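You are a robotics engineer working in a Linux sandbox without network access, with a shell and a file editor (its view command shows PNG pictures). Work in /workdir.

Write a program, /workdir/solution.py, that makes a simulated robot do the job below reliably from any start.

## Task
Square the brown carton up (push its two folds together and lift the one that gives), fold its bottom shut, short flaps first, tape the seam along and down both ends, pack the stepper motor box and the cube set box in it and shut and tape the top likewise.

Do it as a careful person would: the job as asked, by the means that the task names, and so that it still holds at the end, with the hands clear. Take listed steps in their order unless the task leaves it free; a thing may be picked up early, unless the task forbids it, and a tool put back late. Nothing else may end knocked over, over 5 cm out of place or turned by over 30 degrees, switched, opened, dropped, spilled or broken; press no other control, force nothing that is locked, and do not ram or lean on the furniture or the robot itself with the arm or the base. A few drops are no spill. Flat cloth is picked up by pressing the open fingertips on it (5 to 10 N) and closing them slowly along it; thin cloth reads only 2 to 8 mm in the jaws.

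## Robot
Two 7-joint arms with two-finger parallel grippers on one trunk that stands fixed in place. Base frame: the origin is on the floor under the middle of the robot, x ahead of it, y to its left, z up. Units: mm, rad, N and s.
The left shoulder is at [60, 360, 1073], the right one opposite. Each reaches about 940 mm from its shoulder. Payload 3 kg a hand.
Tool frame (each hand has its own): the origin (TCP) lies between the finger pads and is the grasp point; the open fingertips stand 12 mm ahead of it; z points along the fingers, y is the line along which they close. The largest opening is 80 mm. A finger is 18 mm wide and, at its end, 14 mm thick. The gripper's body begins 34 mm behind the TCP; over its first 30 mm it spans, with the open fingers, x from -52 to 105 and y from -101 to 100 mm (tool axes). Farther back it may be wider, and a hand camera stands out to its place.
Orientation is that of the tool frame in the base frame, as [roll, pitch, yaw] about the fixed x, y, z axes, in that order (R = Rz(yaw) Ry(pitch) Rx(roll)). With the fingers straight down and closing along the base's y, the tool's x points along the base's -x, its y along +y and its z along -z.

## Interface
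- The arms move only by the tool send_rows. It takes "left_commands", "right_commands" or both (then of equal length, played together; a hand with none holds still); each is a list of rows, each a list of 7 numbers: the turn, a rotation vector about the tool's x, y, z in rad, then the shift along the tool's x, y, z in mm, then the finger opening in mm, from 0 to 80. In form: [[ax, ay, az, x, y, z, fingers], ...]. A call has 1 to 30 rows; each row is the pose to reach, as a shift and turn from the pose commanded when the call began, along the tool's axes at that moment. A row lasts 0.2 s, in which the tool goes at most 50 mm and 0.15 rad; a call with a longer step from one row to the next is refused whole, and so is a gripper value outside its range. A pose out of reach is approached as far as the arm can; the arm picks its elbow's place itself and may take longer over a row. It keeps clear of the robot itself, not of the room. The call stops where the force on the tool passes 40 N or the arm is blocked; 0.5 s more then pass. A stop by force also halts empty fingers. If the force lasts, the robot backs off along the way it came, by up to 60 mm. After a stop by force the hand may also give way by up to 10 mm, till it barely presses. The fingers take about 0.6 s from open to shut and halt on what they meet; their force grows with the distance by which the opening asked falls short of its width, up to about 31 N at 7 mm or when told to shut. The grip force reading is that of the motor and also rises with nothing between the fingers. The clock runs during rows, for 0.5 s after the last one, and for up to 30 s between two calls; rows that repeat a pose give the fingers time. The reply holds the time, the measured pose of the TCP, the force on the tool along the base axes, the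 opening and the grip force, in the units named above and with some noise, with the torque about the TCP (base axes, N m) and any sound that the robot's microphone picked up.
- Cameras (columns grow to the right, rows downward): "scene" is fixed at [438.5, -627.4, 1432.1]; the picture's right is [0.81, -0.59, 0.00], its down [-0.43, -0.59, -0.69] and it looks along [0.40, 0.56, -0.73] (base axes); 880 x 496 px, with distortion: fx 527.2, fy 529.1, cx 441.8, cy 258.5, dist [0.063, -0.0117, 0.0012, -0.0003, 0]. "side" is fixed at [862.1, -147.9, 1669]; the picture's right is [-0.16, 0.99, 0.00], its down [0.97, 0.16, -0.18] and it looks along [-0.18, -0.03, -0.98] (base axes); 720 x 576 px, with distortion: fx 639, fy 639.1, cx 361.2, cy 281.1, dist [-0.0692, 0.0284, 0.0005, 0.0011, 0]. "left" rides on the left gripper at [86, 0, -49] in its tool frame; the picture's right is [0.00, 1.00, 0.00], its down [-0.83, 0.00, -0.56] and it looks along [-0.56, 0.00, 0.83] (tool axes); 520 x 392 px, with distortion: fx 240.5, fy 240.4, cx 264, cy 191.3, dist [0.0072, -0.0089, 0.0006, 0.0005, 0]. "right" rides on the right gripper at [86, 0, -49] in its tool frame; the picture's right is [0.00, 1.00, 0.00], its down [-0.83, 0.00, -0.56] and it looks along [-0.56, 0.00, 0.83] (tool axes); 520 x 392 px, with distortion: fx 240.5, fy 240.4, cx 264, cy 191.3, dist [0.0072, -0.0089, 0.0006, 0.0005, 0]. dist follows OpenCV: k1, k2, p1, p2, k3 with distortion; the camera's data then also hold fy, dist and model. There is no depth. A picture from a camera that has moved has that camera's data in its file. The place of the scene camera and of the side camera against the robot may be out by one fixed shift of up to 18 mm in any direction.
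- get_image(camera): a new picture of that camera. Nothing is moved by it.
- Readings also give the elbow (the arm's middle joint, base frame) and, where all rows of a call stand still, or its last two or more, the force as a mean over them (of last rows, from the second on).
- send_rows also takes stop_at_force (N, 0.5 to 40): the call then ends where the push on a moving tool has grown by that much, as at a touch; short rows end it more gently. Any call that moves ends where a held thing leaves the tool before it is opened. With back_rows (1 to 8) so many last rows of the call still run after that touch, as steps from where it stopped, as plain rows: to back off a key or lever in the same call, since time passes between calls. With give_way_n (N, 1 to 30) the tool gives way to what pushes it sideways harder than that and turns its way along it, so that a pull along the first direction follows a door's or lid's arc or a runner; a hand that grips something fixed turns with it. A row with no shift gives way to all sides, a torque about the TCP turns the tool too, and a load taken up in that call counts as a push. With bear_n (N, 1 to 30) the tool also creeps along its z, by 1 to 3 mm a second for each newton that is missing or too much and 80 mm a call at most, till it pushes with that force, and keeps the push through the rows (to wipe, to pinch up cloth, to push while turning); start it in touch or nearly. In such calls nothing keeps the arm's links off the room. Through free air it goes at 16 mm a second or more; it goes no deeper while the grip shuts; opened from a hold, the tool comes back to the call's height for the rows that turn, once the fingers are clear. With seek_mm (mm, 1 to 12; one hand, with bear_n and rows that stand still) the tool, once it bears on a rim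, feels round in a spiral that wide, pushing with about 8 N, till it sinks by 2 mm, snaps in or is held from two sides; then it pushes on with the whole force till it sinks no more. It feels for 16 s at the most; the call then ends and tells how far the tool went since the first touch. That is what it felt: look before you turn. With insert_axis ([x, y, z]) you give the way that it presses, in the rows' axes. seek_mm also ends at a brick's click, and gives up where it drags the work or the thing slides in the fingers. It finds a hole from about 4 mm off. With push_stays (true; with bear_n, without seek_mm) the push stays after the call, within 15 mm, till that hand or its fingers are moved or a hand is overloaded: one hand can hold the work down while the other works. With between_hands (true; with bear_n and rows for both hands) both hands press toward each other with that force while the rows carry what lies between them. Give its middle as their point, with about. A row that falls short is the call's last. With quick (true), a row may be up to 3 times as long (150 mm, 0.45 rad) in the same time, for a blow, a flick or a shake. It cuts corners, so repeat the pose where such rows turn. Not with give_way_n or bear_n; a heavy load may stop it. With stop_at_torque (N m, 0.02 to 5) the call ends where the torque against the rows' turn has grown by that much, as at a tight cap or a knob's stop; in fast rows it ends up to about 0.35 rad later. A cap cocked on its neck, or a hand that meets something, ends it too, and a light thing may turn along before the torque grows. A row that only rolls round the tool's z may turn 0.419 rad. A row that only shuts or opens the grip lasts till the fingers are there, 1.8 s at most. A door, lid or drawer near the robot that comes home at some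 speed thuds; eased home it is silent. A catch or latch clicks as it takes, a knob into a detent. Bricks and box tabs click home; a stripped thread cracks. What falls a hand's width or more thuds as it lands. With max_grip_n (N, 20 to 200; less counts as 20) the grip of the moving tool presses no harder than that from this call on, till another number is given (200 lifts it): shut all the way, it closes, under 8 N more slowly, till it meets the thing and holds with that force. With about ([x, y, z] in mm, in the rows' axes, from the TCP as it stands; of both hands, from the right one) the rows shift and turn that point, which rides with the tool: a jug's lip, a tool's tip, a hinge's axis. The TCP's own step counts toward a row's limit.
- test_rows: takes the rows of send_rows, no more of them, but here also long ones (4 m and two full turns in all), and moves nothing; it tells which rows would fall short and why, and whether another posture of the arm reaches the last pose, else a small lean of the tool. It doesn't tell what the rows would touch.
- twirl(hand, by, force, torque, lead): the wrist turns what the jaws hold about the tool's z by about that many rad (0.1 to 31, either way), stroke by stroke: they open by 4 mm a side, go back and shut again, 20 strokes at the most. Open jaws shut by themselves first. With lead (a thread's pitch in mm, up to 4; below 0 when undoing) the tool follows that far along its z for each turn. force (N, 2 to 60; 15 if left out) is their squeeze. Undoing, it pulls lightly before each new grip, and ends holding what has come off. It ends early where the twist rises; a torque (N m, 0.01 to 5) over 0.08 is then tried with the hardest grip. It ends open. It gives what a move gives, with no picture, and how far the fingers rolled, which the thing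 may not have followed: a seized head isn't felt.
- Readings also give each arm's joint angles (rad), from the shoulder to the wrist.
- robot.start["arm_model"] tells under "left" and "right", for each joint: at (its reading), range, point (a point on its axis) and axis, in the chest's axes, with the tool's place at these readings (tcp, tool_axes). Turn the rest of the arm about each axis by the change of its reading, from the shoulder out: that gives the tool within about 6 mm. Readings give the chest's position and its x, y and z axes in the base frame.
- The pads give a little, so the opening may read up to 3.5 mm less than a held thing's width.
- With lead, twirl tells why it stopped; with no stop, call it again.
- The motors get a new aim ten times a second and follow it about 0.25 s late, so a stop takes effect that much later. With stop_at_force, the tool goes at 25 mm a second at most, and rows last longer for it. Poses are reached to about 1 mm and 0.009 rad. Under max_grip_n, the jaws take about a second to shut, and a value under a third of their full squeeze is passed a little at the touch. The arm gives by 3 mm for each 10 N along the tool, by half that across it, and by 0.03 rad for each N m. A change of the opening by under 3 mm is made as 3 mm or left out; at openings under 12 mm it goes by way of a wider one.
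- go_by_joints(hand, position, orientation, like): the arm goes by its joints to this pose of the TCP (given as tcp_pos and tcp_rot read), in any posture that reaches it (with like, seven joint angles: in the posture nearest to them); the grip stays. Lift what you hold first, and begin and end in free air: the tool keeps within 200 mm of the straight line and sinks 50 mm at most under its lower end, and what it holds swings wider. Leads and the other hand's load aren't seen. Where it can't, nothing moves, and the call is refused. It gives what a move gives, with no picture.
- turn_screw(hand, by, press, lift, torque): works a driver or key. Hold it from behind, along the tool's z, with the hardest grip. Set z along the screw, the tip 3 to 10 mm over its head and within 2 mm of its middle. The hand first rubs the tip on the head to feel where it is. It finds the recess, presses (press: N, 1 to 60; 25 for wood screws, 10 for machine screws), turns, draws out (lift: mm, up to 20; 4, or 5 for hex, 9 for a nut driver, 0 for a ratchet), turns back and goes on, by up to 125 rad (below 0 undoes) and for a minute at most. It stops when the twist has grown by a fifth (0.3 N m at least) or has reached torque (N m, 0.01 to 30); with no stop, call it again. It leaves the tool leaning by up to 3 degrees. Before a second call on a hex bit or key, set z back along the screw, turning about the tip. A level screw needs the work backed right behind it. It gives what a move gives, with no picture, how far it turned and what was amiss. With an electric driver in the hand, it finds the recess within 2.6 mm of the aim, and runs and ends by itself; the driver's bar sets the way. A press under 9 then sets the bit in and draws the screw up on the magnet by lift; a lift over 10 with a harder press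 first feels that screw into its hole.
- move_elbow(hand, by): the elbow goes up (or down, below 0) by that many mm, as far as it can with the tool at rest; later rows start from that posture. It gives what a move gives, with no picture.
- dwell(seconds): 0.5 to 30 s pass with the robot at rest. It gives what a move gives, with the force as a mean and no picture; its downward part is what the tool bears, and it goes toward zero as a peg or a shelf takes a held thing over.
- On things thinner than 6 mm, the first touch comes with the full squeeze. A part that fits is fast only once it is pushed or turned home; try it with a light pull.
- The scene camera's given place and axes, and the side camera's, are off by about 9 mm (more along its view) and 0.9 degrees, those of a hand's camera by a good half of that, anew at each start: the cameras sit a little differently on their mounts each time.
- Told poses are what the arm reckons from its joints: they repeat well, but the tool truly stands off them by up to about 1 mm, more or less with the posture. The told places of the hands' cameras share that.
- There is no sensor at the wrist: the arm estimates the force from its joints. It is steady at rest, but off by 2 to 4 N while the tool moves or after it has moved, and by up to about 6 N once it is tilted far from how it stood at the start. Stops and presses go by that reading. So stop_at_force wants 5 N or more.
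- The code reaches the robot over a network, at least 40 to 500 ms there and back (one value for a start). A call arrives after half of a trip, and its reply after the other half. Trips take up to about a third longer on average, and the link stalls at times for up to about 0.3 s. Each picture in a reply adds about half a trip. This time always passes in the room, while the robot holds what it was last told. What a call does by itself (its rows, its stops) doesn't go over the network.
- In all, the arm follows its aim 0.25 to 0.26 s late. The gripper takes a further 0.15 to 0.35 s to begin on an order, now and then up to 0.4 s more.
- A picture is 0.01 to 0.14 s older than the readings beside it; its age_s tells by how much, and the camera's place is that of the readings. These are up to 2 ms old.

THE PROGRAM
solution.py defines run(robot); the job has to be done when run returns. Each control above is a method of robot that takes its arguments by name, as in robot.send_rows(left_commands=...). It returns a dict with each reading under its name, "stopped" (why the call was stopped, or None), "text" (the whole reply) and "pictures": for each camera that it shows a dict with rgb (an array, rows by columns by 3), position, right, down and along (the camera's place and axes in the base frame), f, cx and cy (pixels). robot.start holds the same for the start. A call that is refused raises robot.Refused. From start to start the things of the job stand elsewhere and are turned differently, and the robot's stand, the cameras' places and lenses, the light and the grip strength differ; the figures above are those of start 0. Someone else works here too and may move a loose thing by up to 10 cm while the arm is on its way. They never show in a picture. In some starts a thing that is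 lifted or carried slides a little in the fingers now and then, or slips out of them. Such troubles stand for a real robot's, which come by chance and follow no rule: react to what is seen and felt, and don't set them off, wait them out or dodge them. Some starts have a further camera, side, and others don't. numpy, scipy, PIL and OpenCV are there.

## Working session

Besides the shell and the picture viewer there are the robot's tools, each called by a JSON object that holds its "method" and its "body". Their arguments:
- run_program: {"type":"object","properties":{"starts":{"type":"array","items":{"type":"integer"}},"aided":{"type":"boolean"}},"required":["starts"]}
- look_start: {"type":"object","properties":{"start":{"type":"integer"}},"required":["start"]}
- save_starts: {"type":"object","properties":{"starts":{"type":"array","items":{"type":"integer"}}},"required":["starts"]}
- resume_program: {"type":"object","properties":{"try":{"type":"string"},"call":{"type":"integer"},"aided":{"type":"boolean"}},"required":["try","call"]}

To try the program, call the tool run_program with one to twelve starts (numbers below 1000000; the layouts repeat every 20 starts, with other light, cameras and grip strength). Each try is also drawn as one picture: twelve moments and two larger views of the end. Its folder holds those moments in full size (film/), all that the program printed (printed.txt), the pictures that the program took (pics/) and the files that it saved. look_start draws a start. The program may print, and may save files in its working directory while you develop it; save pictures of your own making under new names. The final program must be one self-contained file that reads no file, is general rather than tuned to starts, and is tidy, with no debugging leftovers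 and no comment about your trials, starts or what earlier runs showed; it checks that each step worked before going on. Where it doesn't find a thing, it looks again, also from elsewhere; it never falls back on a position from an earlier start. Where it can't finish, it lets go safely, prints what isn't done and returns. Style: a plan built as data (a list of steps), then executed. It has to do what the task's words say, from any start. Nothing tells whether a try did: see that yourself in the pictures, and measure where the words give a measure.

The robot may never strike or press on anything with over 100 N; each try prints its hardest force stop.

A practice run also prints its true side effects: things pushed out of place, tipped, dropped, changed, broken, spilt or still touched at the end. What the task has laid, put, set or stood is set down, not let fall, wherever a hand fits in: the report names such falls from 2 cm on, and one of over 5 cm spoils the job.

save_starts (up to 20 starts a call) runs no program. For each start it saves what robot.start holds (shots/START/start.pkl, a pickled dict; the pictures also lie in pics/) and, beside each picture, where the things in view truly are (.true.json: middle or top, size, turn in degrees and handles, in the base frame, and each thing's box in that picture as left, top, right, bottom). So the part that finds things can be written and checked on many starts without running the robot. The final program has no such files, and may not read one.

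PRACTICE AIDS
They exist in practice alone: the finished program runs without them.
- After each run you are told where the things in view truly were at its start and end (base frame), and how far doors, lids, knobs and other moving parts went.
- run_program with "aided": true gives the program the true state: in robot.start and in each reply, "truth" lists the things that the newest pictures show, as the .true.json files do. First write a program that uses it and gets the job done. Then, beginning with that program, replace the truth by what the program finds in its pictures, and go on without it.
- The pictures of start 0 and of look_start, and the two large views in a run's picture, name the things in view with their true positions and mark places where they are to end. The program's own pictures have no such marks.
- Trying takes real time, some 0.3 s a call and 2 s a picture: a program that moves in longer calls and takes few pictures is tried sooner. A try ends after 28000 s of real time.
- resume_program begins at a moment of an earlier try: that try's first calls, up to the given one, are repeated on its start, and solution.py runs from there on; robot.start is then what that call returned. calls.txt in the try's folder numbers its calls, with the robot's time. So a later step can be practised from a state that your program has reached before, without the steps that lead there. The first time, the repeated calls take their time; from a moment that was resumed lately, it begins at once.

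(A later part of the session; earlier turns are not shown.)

View /workdir/tmp/m.png

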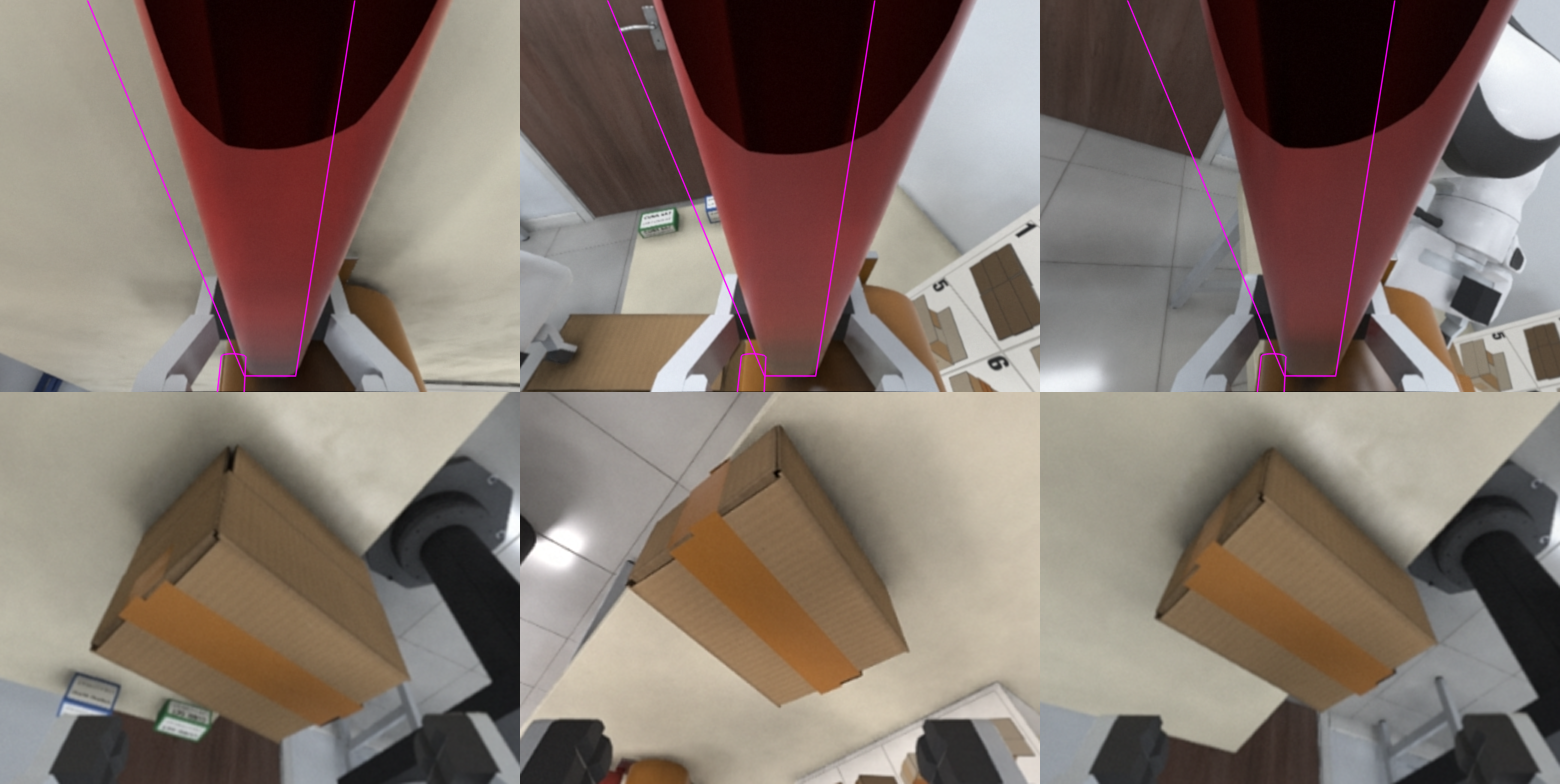

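```bash
cd /workdir && ls && wc -l fin/*
```

```text
b.py
crop.py
dev
dry.py
exp
fin
fin_old
good_v1.py
loc.py
mk.sh
mkst.py
mont.py
pics
runs
shots
solution.py
src
start0
tmp
vis.py
   88 fin/a_head.py
  125 fin/b_models.py
  358 fin/c_vision.py
  117 fin/d_arms.py
  129 fin/e_job.py
  185 fin/f_boxes.py
  158 fin/g_carton.py
   97 fin/h_flaps.py
  131 fin/i_tape.py
   65 fin/j_plan.py
 1453 total
```

```bash
cd /workdir && cat fin/a_head.py fin/b_models.py
```

```text
"""Square a flat carton, shut and tape its bottom, pack two boxes in it, shut and tape its top.

Things are found with the two hand cameras, by fitting their shapes to coloured outlines.
The job is the list PLAN at the end of the file. Lengths are in mm, angles in degrees.
"""
import itertools
from dataclasses import dataclass, replace

import cv2
import numpy as np
from scipy.optimize import least_squares
from scipy.spatial.transform import Rotation


class Trouble(Exception):
    """A step did not go as meant; it may be tried again."""


class Hopeless(Exception):
    """A step cannot be done at all."""


# ---------------------------------------------------------------- geometry

X, Y, Z = np.eye(3)


def unit(v):
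    return np.asarray(v, float) / np.linalg.norm(v)


def sin_cos(angle):
    return np.sin(np.radians(angle)), np.cos(np.radians(angle))


def wrap(angle, period=360):
    return (angle + period / 2) % period - period / 2


def heading(yaw):
    s, c = sin_cos(yaw)
    return np.array([c, s, 0.0])


def yaw_of(v):
    return np.degrees(np.arctan2(v[1], v[0]))


def turn(axis, angle):
    return Rotation.from_rotvec(unit(axis) * np.radians(angle)).as_matrix()


def pose(position, rotation=np.eye(3)):
    T = np.eye(4)
    T[:3, :3], T[:3, 3] = rotation, position
    return T


def moved(T, by):
    return pose(T[:3, 3] + by, T[:3, :3])


def carry(T, points):
    return np.asarray(points) @ T[:3, :3].T + T[:3, 3]


def facing(z, x):
    """Axes with this z, and with their x as near to the given one as may be."""
    z = unit(z)
    y = unit(np.cross(z, x))
    return np.column_stack([np.cross(y, z), y, z])


def leaning(side, lean=0):
    """Fingers down with the camera on this side, and the wrist leant over to it."""
    s, c = sin_cos(lean)
    return facing(-Z * c - unit(side) * s, unit(side) * c - Z * s)


def fingertip(point, rotation, edge=0):
    """The tool pose that has the fingers' end at this point; edge 1 is their edge by the camera."""
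    return pose(point - rotation @ [9 * edge, 0, 12], rotation)


def flat_distance(a, b):
    return np.hypot(a[0] - b[0], a[1] - b[1])


# ---------------------------------------------------------------- shapes: lists of convex parts

LENGTH, WIDTH, BOARD, FLAP = 200.0, 140.0, 3.2, 70.5
LONG_HINGE, SHORT_HINGE = 45.7, 41.8        # from the middle of the walls to the flaps' creases
FLAT = 2.3                                  # the angle between the walls of the flat carton
STEPPER, CUBE = 'stepper motor box', 'cube set box'
BOX_SIZE = {STEPPER: (70.0, 50.0, 50.0), CUBE: (80.0, 55.0, 30.0)}
BOX_COLOUR = {STEPPER: 'blue', CUBE: 'green'}
ROLLER = np.array([141.5, -50.5, 0.0])      # in the gun's frame, whose x runs from handle to nose
GUN_HEIGHT = 29.0                           # of that frame over the bench
CORNERS = np.array(list(itertools.product((-1.0, 1.0), repeat=3)))


def block(xs, ys, zs):
    return np.array(list(itertools.product(xs, ys, zs)), float)


def disc(x, y, zs, radius):
    rim = np.linspace(0, 2 * np.pi, 24, endpoint=False)
    return np.array([[x + radius * np.cos(a), y + radius * np.sin(a), z] for a in rim for z in zs])


def placed(T, parts):
    return [carry(T, part) for part in parts]


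def lowest(parts):
    return np.vstack(parts)[:, 2].min()


def highest(parts):
    return np.vstack(parts)[:, 2].max()


@dataclass(frozen=True)
class Carton:
    """The carton at rest on the bench.

    Its frame lies at its middle, with x along the long walls and z toward the end that is worked on.
    Flaps are listed by their side (-y, +x, +y, -x); 0 is straight out and 90 is shut."""
    bench: float
    x: float
    y: float
    yaw: float
    wall: float = FLAT
    flaps: tuple = (0, 0, 0, 0)
    other_flaps: float = 0
    roll: float = 90
    pitch: float = 0

    def shape(self):
        s, c = sin_cos(self.wall)
        long, short = X * LENGTH / 2, np.array([c, s, 0]) * WIDTH / 2
        parts = []
        for i, (middle, along) in enumerate(((-short, long), (long, short), (short, -long), (-long, -short))):
            way = unit(along)
            out = np.array([way[1], -way[0], 0])
            middle, hinge = middle + out * BOARD / 2, (LONG_HINGE, SHORT_HINGE)[i % 2]
            parts.append(middle + CORNERS @ [along, out * BOARD / 2, Z * hinge])
            for end, angle in ((Z, self.flaps[i]), (-Z, self.other_flaps)):
                s, c = sin_cos(angle)
                reach = (end * c - out * s) * FLAP / 2
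                parts.append(middle + end * hinge + reach
                             + CORNERS @ [along - 3.5 * way, (out * c + end * s) * BOARD / 2, reach])
        return parts

    def axes(self):
        return Rotation.from_euler('xyz', [self.roll, self.pitch, self.yaw], degrees=True).as_matrix()

    def parts(self):
        parts = placed(pose([self.x, self.y, 0], self.axes()), self.shape())
        return [part + rise for rise in [Z * (self.bench - lowest(parts))] for part in parts]

    def frame(self):
        return pose(np.mean(self.parts()[::3], axis=(0, 1)), self.axes())

    def mouth(self):
        """The same frame, at the level of the long flaps' creases."""
        return self.frame() @ pose(Z * LONG_HINGE)


@dataclass(frozen=True)
class Box:
    """A box at rest on a level; its size is given as it stands, the longer side first."""
    level: float
    x: float
    y: float
    yaw: float
    size: tuple

    def frame(self):
        return pose([self.x, self.y, self.level], turn(Z, self.yaw))

    def parts(self):
        return placed(self.frame(), [(CORNERS + Z) * self.size / 2])


GUN_RED = [block((-150.5, -24), (-26.5, -7), (-10.5, 15)), disc(36.2, 10, (25.3,), 36.4)]
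GUN_BODY = [block((-152, -24), (-28, -6), (-15, 16)), block((-30, 154), (-63, 65), (-29, 26))]


def finger_shape(opening):
    return [block((-9, 9), (s * opening / 2, s * (opening / 2 + thick)), zs)
            for s in (-1, 1) for thick, zs in ((14, (-8, 12)), (19, (-20, -8)), (26, (-36, -20)))]


def hand_shape(opening):
    return finger_shape(opening) + [block((-24, 24), (-101, 101), (-100, -35)),
                                    block((-52, -20), (-15, 15), (-85, -45)),
                                    block((20, 106), (-17, 17), (-85, -47))]


def clearance(parts, others):
    """A lower bound of the gap between two sets of blocks; below 0 where they overlap."""
    least = np.inf
    for a, b in itertools.product(parts, others):
        edges = [part[[4, 2, 1]] - part[0] for part in (a, b)]
        ways = np.vstack([*edges, np.cross(edges[0][:, None], edges[1][None]).reshape(-1, 3)])
        size = np.linalg.norm(ways, axis=1)
        ways = ways[size > 1e-6] / size[size > 1e-6, None]
        p, q = a @ ways.T, b @ ways.T
        least = min(least, np.maximum(p.min(0) - q.max(0), q.min(0) - p.max(0)).max())
    return least
```

```bash
cd /workdir && cat fin/c_vision.py
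```

```text
# ---------------------------------------------------------------- seeing

CAMERA_PLACE = np.array([86.0, 0.0, -49.0])     # in the tool frame
CAMERA_AXES = np.column_stack([[0, 1, 0], [-0.8262, 0, -0.5634], [-0.5634, 0, 0.8262]])
CARD_TINT = np.array([0.17, -0.19])             # log(red / green), log(blue / green), less the bench's


def looking(eye, target):
    """The tool pose that has its camera at eye and the target in mid picture, fingers down."""
    along = unit(np.subtract(target, eye))
    right = unit(np.cross(along, -Z))
    R = np.column_stack([right, np.cross(along, right), along]) @ CAMERA_AXES.T
    return pose(eye - R @ CAMERA_PLACE, R)


def orbit(target, azimuth, elevation, distance):
    s, c = sin_cos(elevation)
    return looking(target + distance * (heading(azimuth) * c + Z * s), target)


class Camera:
    """What has been learnt of a hand camera: how it sits on its mount, and its colour cast."""

    def __init__(self):
        self.mount = np.eye(4)
        self.bench_tint = None


class View:
    """One picture of a hand camera."""

    def __init__(self, picture, camera, tool, opening):
        self.camera, self.tool, self.layers = camera, tool, {}
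        self.lens = np.array([[picture['f'], 0, picture['cx']], [0, picture['fy'], picture['cy']], [0, 0, 1]])
        self.told = pose(picture['position'], Rotation.from_matrix(
            np.column_stack([picture['right'], picture['down'], picture['along']])).as_matrix())
        rgb = cv2.undistort(picture['rgb'], self.lens, np.array(picture['dist'], float))
        light = np.log(cv2.GaussianBlur(rgb.astype(np.float32), (0, 0), 0.7) + 4)
        self.tint = light[..., [0, 2]] - light[..., [1]]
        self.light = light.mean(2)
        hidden = cv2.dilate(self.mask(placed(tool, finger_shape(opening))), np.ones((27, 27), np.uint8))
        self.usable = np.pad(1 - hidden[5:-5, 5:-5], 5).astype(np.float32)

    def project(self, points):
        T = self.told @ self.camera.mount
        local = (points - T[:3, 3]) @ T[:3, :3] @ self.lens.T
        return local[..., :2] / np.maximum(local[..., 2:], 8.0)

    def mask(self, parts):
        image = np.zeros(self.light.shape, np.uint8)
        for part in parts:
            corners = np.clip(self.project(part), -3000, 3000)
            cv2.fillConvexPoly(image, cv2.convexHull(np.round(corners * 8).astype(np.int32)), 1, shift=3)
        return image

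    def layer(self, colour):
        """How far each pixel has this colour, from 0 to 1."""
        if colour not in self.layers:
            red, blue = np.moveaxis(self.tint - self.camera.bench_tint, 2, 0)
            brown = (red * CARD_TINT[0] + blue * CARD_TINT[1]) / (CARD_TINT @ CARD_TINT)
            off = np.abs(red * CARD_TINT[1] - blue * CARD_TINT[0]) / (CARD_TINT @ CARD_TINT)
            if colour == 'blue':
                share = self.solid((blue - red > 0.65) & (blue > 0.1 - 0.9 * red), blue - red, 0.09)
            elif colour == 'green':
                share = self.solid((red < -0.2) & (blue < 0.1 - 0.9 * red), -red - blue / 2, 0.06)
            else:
                share = {'card': np.where(off < 0.4 + 0.35 * brown, (brown - 0.1) / 0.9, 0),
                         'bench': 2 - np.hypot(red, blue) / 0.04,
                         'red': (red + blue - 0.15) / 0.6 * (red > 0.2)}[colour]
            self.layers[colour] = np.clip(share, 0, 1).astype(np.float32)
        return self.layers[colour]

    def solid(self, strong, strength, faint):
        """A box's whole face: its strong colour, the thin rims of it round the white labels, and those."""
        ridges = cv2.morphologyEx(strength.astype(np.float32), cv2.MORPH_TOPHAT, np.ones((7, 7), np.uint8))
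        blobs = (strong | (ridges > faint) & (strength > 1.3 * faint) & (self.light > 3.8)).astype(np.uint8)
        count, labels = cv2.connectedComponents(blobs)
        solid = np.zeros(blobs.shape, np.uint8)
        for label in np.flatnonzero(np.bincount(labels[strong], minlength=count) > 15):
            core = np.argwhere(strong & (labels == label))
            points = np.argwhere(labels == label)
            points = points[np.hypot(*(points - core.mean(0)).T) < 1.2 * np.hypot(*np.ptp(core, axis=0))]
            cv2.fillConvexPoly(solid, cv2.convexHull(points[:, ::-1].astype(np.int32)), 1)
        return cv2.GaussianBlur(solid.astype(np.float32), (0, 0), 0.6)


def sample(image, pixels):
    pixels = pixels.astype(np.float32)
    return cv2.remap(image, pixels[..., 0], pixels[..., 1], cv2.INTER_LINEAR, borderValue=0)


def overlap(parts, views, colour):
    """How well the shape covers the colour and no more: 1 where they agree in all the views."""
    hit = size = spill = rim = 0.0
    for view in views:
        inside = view.mask(parts)
        x, y, w, h = cv2.boundingRect(inside)
        crop = np.s_[max(y - 8, 0):y + h + 8, max(x - 8, 0):x + w + 8]
        inside, usable, share = inside[crop], view.usable[crop], view.layer(colour)[crop]
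        around = (cv2.dilate(inside, np.ones((13, 13), np.uint8)) - inside) * usable
        inside = inside * usable
        hit, size = hit + (share * inside).sum(), size + inside.sum()
        spill, rim = spill + (share * around).sum(), rim + around.sum()
    return hit / (size + 30) - 0.5 * spill / (rim + 30)


def search(shape, guess, doubt, views, colour):
    """Roughly fit the numbers of shape(numbers), one at a time, so that the shape covers the colour."""
    votes = [(2 * view.layer(colour) - 1) * view.usable for view in views]

    def worth(values):
        parts = shape(values)
        return (sum(vote[view.mask(parts) > 0].sum() for view, vote in zip(views, votes))
                - 40 * np.sum(np.abs(values - guess) / doubt))

    numbers = guess
    for scale, loose in ((1, 3), (0.3, 3), (1, None), (0.3, None), (0.1, None)):
        for i in np.flatnonzero(doubt[:loose] > 3):
            steps = np.outer(np.linspace(-2, 2, 9) * doubt[i] * scale, np.eye(len(guess))[i])
            numbers = max(numbers + steps, key=worth)
    return numbers


def outline_matches(parts, view, colour, reach):
    """Points on the shape's outline, each with the nearby edge of the colour along its normal."""
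    starts, ends, shares, normals = [], [], [], []
    corners, first = view.project(np.vstack(parts)), 0
    for part in parts:
        ring = first + cv2.convexHull(corners[first:first + len(part)].astype(np.float32), returnPoints=False)[:, 0]
        first += len(part)
        for i, j in zip(ring, np.roll(ring, -1)):
            edge = corners[j] - corners[i]
            count = int(min(np.hypot(*edge) / 4, 150))
            if count:
                starts, ends = starts + [i] * count, ends + [j] * count
                shares += list((np.arange(count) + 0.5) / count)
                normals += [unit([edge[1], -edge[0]])] * count
    if not starts:
        return None
    blend = np.zeros((len(starts), len(corners)))
    blend[np.arange(len(starts)), starts] = 1 - np.array(shares)
    blend[np.arange(len(starts)), ends] = shares
    pixels, normals = view.project(blend @ np.vstack(parts)), np.array(normals)
    steps = np.arange(-reach - 3, reach + 3.1, 0.5)
    lines = pixels[:, None] + steps[:, None] * normals[:, None]
    inner = sample(view.mask(parts).astype(np.float32), pixels[:, None] + np.array([[2], [4]]) * normals[:, None])
    bell = np.arange(-6, 7) * np.exp(-np.arange(-6, 7) ** 2 / 14)
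    drop = cv2.filter2D(sample(view.layer(colour), lines), -1, -bell[None] / bell[7:].sum())
    drop *= cv2.erode(sample(view.usable, lines), np.ones((1, 13), np.uint8)) > 0.99
    best = 6 + np.argmax((drop * (1 - 0.3 * np.abs(steps) / reach))[:, 6:-6], axis=1)
    before, peak, after = (drop[np.arange(len(best)), best + k] for k in (-1, 0, 1))
    offset = steps[best] + np.clip(0.25 * (after - before) / np.maximum(2 * peak - before - after, 1e-4), -0.5, 0.5)
    shown = (inner.max(1) < 0.3) & (sample(view.usable, pixels[:, None])[:, 0] > 0.99)
    found = shown & (peak > 0.35)
    return blend[found], normals[found], (pixels + offset[:, None] * normals)[found], shown.sum()


def align(shape, guess, doubt, views, colour, reaches=(14, 8, 4, 3)):
    """Fit the numbers of shape(numbers) to the views; doubt is how far each may be out.

    Returns the numbers and the share of the outline that lies on an edge of the colour."""
    numbers = guess = np.array(guess, float)
    for reach in reaches:
        parts = shape(numbers)
        matches = [(view, *m) for view in views for m in [outline_matches(parts, view, colour, reach)] if m]

        def misses(values):
            corners = np.vstack(shape(values))
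            return np.concatenate([((view.project(blend @ corners) - edge) * normals).sum(1)
                                   for view, blend, normals, edge, _ in matches] + [np.zeros(0)])

        def cost(values):
            miss = misses(values)
            return np.r_[miss / (1 + (miss / (reach / 5)) ** 2) ** 0.35, (values - guess) / doubt]

        numbers = least_squares(cost, numbers, x_scale=doubt, max_nfev=15).x
    return numbers, (np.abs(misses(numbers)) < 2).sum() / (sum(m[-1] for m in matches) + 10)


class Map:
    """The bench seen from above, on a grid."""

    STEP = 5.0
    xs, ys = np.arange(330, 1150, STEP), np.arange(-850, 600, STEP)

    @classmethod
    def layers(cls, views, colour, height):
        """For each view the colour at this height, and whether the view shows the place."""
        grid = np.stack(np.broadcast_arrays(cls.xs[:, None], cls.ys[None], height), -1)
        pixels = [view.project(grid) for view in views]
        shown = np.array([sample(view.usable, p) > 0.99 for view, p in zip(views, pixels)])
        return np.array([sample(view.layer(colour), p) for view, p in zip(views, pixels)]) * shown, shown

    @classmethod
    def mean(cls, views, colour, height):
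        shares, shown = cls.layers(views, colour, height)
        return (shares.sum(0) / (shown.sum(0) + 0.2)).astype(np.float32)

    @classmethod
    def places(cls, image, parts, yaws, count=4):
        """The likeliest (x, y, yaw) of these parts' footprint in a map, best first."""
        half = int(np.hypot(*np.vstack(parts)[:, :2].T).max() / cls.STEP) + 6
        found = []
        for yaw in yaws:
            inside = np.zeros((2 * half + 1,) * 2, np.uint8)
            for part in placed(pose([0, 0, 0], turn(Z, yaw)), parts):
                cells = np.round(part[:, 1::-1] / cls.STEP + half).astype(np.int32)
                cv2.fillConvexPoly(inside, cv2.convexHull(cells), 1)
            around = cv2.dilate(inside, np.ones((9, 9), np.uint8)) - inside
            score = cv2.filter2D(image, -1, inside / inside.sum() - 0.6 * around / around.sum(),
                                 borderType=cv2.BORDER_CONSTANT)
            for _ in range(count):
                i, j = np.unravel_index(score.argmax(), score.shape)
                found.append((score[i, j], cls.xs[i], cls.ys[j], yaw))
                cv2.circle(score, (int(j), int(i)), 14, -1, -1)
        chosen = []
        for _, *place in sorted(found, reverse=True):
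            if len(chosen) < count and all(np.hypot(place[0] - p[0], place[1] - p[1]) > 60 for p in chosen):
                chosen.append(place)
        return chosen


def bench_tint(views, height):
    """The commonest pale, warm tint in the space before the robot."""
    grid = np.stack(np.meshgrid(np.arange(560, 1000, 6), np.arange(-550, 350, 6), [height]), -1)[:, :, 0]
    tints = np.vstack([sample(v.tint, v.project(grid))[sample(v.usable, v.project(grid)) > 0.99] for v in views])
    counts, reds, blues = np.histogram2d(*tints.T, bins=(26, 28), range=((-0.09, 0.17), (-0.28, 0.0)))
    i, j = np.unravel_index(cv2.GaussianBlur(counts, (0, 0), 1).argmax(), counts.shape)
    return np.median(tints[np.hypot(*(tints - [reds[i], blues[j]]).T) < 0.04], axis=0)


def bench_edges(views, bench):
    """x of the bench's near edge and y of its left end."""
    top = (Map.mean(views, 'bench', bench) > 0.6).astype(np.uint8)
    top = cv2.morphologyEx(top, cv2.MORPH_OPEN, np.ones((5, 5), np.uint8)).astype(bool)
    columns = top[:, (np.abs(Map.ys) < 300) & top.any(0)]
    near = np.percentile(Map.xs[columns.argmax(0)], 25)
    rows = top[(Map.xs > near) & (Map.xs < near + 280) & top.any(1)]
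    return near, np.median(Map.ys[::-1][rows[:, ::-1].argmax(1)])


def find_flat_carton(views, bench):
    """The flat carton or None; its yaw runs from the fold nearer to its slots to the other."""
    def shape(numbers):
        return Carton(bench, *numbers).parts()

    def slot_contrast(x, y, yaw):
        T = pose([x, y, bench + 11], turn(Z, yaw))
        lines = [carry(T, block(np.arange(u - 9, u + 10, 1.5), np.r_[-105:-50:5, 55:110:5], [0])).reshape(13, -1, 3)
                 for u in (-30, 30)]
        contrast = np.zeros(2)
        for view in views:
            pixels = [view.project(line) for line in lines]
            if all(sample(view.usable, p).min() > 0.99 for p in pixels):
                contrast += [np.mean(np.ptp(sample(view.light, p), axis=0)) for p in pixels]
        return contrast

    places = Map.places(Map.mean(views, 'card', bench + 8), shape((0, 0, 0)), range(-180, 0, 4), 2)
    (x, y, yaw), fit = max((align(shape, p, (30, 30, 10), views, 'card') for p in places), key=lambda f: f[1])
    near, far = slot_contrast(x, y, yaw)
    if fit < 0.3 or overlap(shape((x, y, yaw)), views, 'card') < 0.6 or near == far:
        return None
    place, _ = align(shape, (x, y, wrap(yaw if near > far else yaw + 180)), (10, 10, 3), views, 'card', (5, 3))
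    return Carton(bench, *place)


def calibrate(cameras, views, carton):
    """Fit the cameras' mounts and the bench's height to the flat carton, seen from all round."""
    def shape(numbers):
        for camera, mount in zip(cameras, numbers[4:].reshape(-1, 6)):
            camera.mount = pose(mount[:3], Rotation.from_rotvec(np.radians(mount[3:])).as_matrix())
        return Carton(*numbers[:4]).parts()

    guess = np.r_[carton.bench, carton.x, carton.y, carton.yaw, np.zeros(6 * len(cameras))]
    doubt = np.r_[40, 30, 30, 10, np.tile([4, 4, 4, 0.8, 0.8, 0.8], len(cameras))]
    numbers, fit = align(shape, guess, doubt, views, 'card', (20, 14, 8, 5, 3, 3))
    shape(numbers)
    return Carton(*numbers[:4]) if fit > 0.6 else None


def find_carton(views, expected):
    """The carton, lying or standing as expected but anywhere near and with its folds measured, or None."""
    def carton(numbers):
        return replace(expected, x=numbers[0], y=numbers[1], yaw=numbers[2], wall=numbers[3],
                       flaps=tuple(numbers[4:]))

    def shape(numbers):
        return carton(numbers).parts()

    upright = expected.roll == expected.pitch == 0
    guess = np.r_[expected.x, expected.y, expected.yaw, expected.wall, expected.flaps]
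    doubt = np.r_[40, 40, 15, 40 if expected.roll else 0.5 if expected.other_flaps else 6, [45 if upright else 2] * 4]
    numbers = search(shape, guess, doubt, views, 'card')
    numbers, fit = align(shape, numbers, np.minimum(doubt, 12), views, 'card', (8, 5, 3))
    return carton(numbers) if fit > 0.6 and overlap(shape(numbers), views, 'card') > 0.75 else None


def tape_shown(carton, views):
    """The share of the far end, the seam and the near end that is redder than the board beside it."""
    mouth, shares = carton.mouth(), []
    down, along = range(-46, -7, 4), range(-94, 95, 4)
    for xs, zs, out in (([103], down, X), (along, [2], Z), ([-103], down, -X)):
        view = max(views, key=lambda v: unit(v.told[:3, 3] - mouth[:3, 3]) @ mouth[:3, :3] @ out)
        points = np.array([carry(mouth, block(xs, [y], zs)) for y in (-15, -9, 9, 15, -48, -42, 42, 48)])
        red = sample(view.tint, view.project(points))[..., 0]
        shares.append(np.mean(np.median(red[:4], axis=0) - np.median(red[4:]) > 0.03))
    return shares


def find_held_gun(view, grip):
    """The tool's pose in the gun's frame, where the gun may have slid between the pads since this grip; or None."""
    def slid(numbers):
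        return grip @ pose([numbers[0], 0, numbers[1]], turn(Y, numbers[2]))

    def shape(numbers):
        return placed(view.tool @ np.linalg.inv(slid(numbers)), GUN_RED)

    numbers, fit = align(shape, (0, 0, 0), (10, 10, 10), [view], 'red', (24, 14, 8, 4, 3))
    return slid(numbers) if fit > 0.5 else None


def refit_box(name, box, views, reaches=(14, 8, 4, 3)):
    """The box fitted from about where it is, and how well it then agrees with the views."""
    def shape(numbers):
        return Box(box.level, *numbers, box.size).parts()

    place, fit = align(shape, (box.x, box.y, box.yaw), (40, 40, 60), views, BOX_COLOUR[name], reaches)
    return Box(box.level, *place, box.size), (fit + overlap(shape(place), views, BOX_COLOUR[name])) / 2


def find_box(name, views, level, where):
    """The box, on whichever face it rests, at a place for which where(x, y) holds; or None."""
    colour, (a, b, c) = BOX_COLOUR[name], BOX_SIZE[name]
    best, score = None, 0.55
    image = Map.mean(views, colour, level + c * 0.6) * where(Map.xs[:, None], Map.ys[None])
    for x, y, _ in Map.places(image, [CORNERS * 28], [0], 3):
        near = [v for v in views if overlap([CORNERS * 15 + [x, y, level + 20]], [v], colour) > 0.05]
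        for size, yaw in itertools.product({(a, b, c), (a, c, b), (b, c, a)} if near else (), (0, 45, 90, 135)):
            box, worth = refit_box(name, Box(level, x, y, yaw, size), near, (20, 10, 5, 3))
            worth += 0.03 * (size == (a, b, c))
            if worth > score and where(box.x, box.y):
                best, score = box, worth
    return best


def find_gun(views, bench):
    """The pose of the tape gun as it lies on the bench, or None."""
    def frame(numbers):
        return pose([*numbers[:2], bench + GUN_HEIGHT], turn(Z, numbers[2]))

    def shape(numbers):
        return placed(frame(numbers), GUN_RED)

    places = Map.places(Map.mean(views, 'red', bench + 45), GUN_RED, range(-180, 180, 6), 2)
    place, fit = max((align(shape, p, (30, 30, 15), views, 'red') for p in places), key=lambda f: f[1])
    return frame(place) if fit > 0.4 and overlap(shape(place), views, 'red') > 0.6 else None
```

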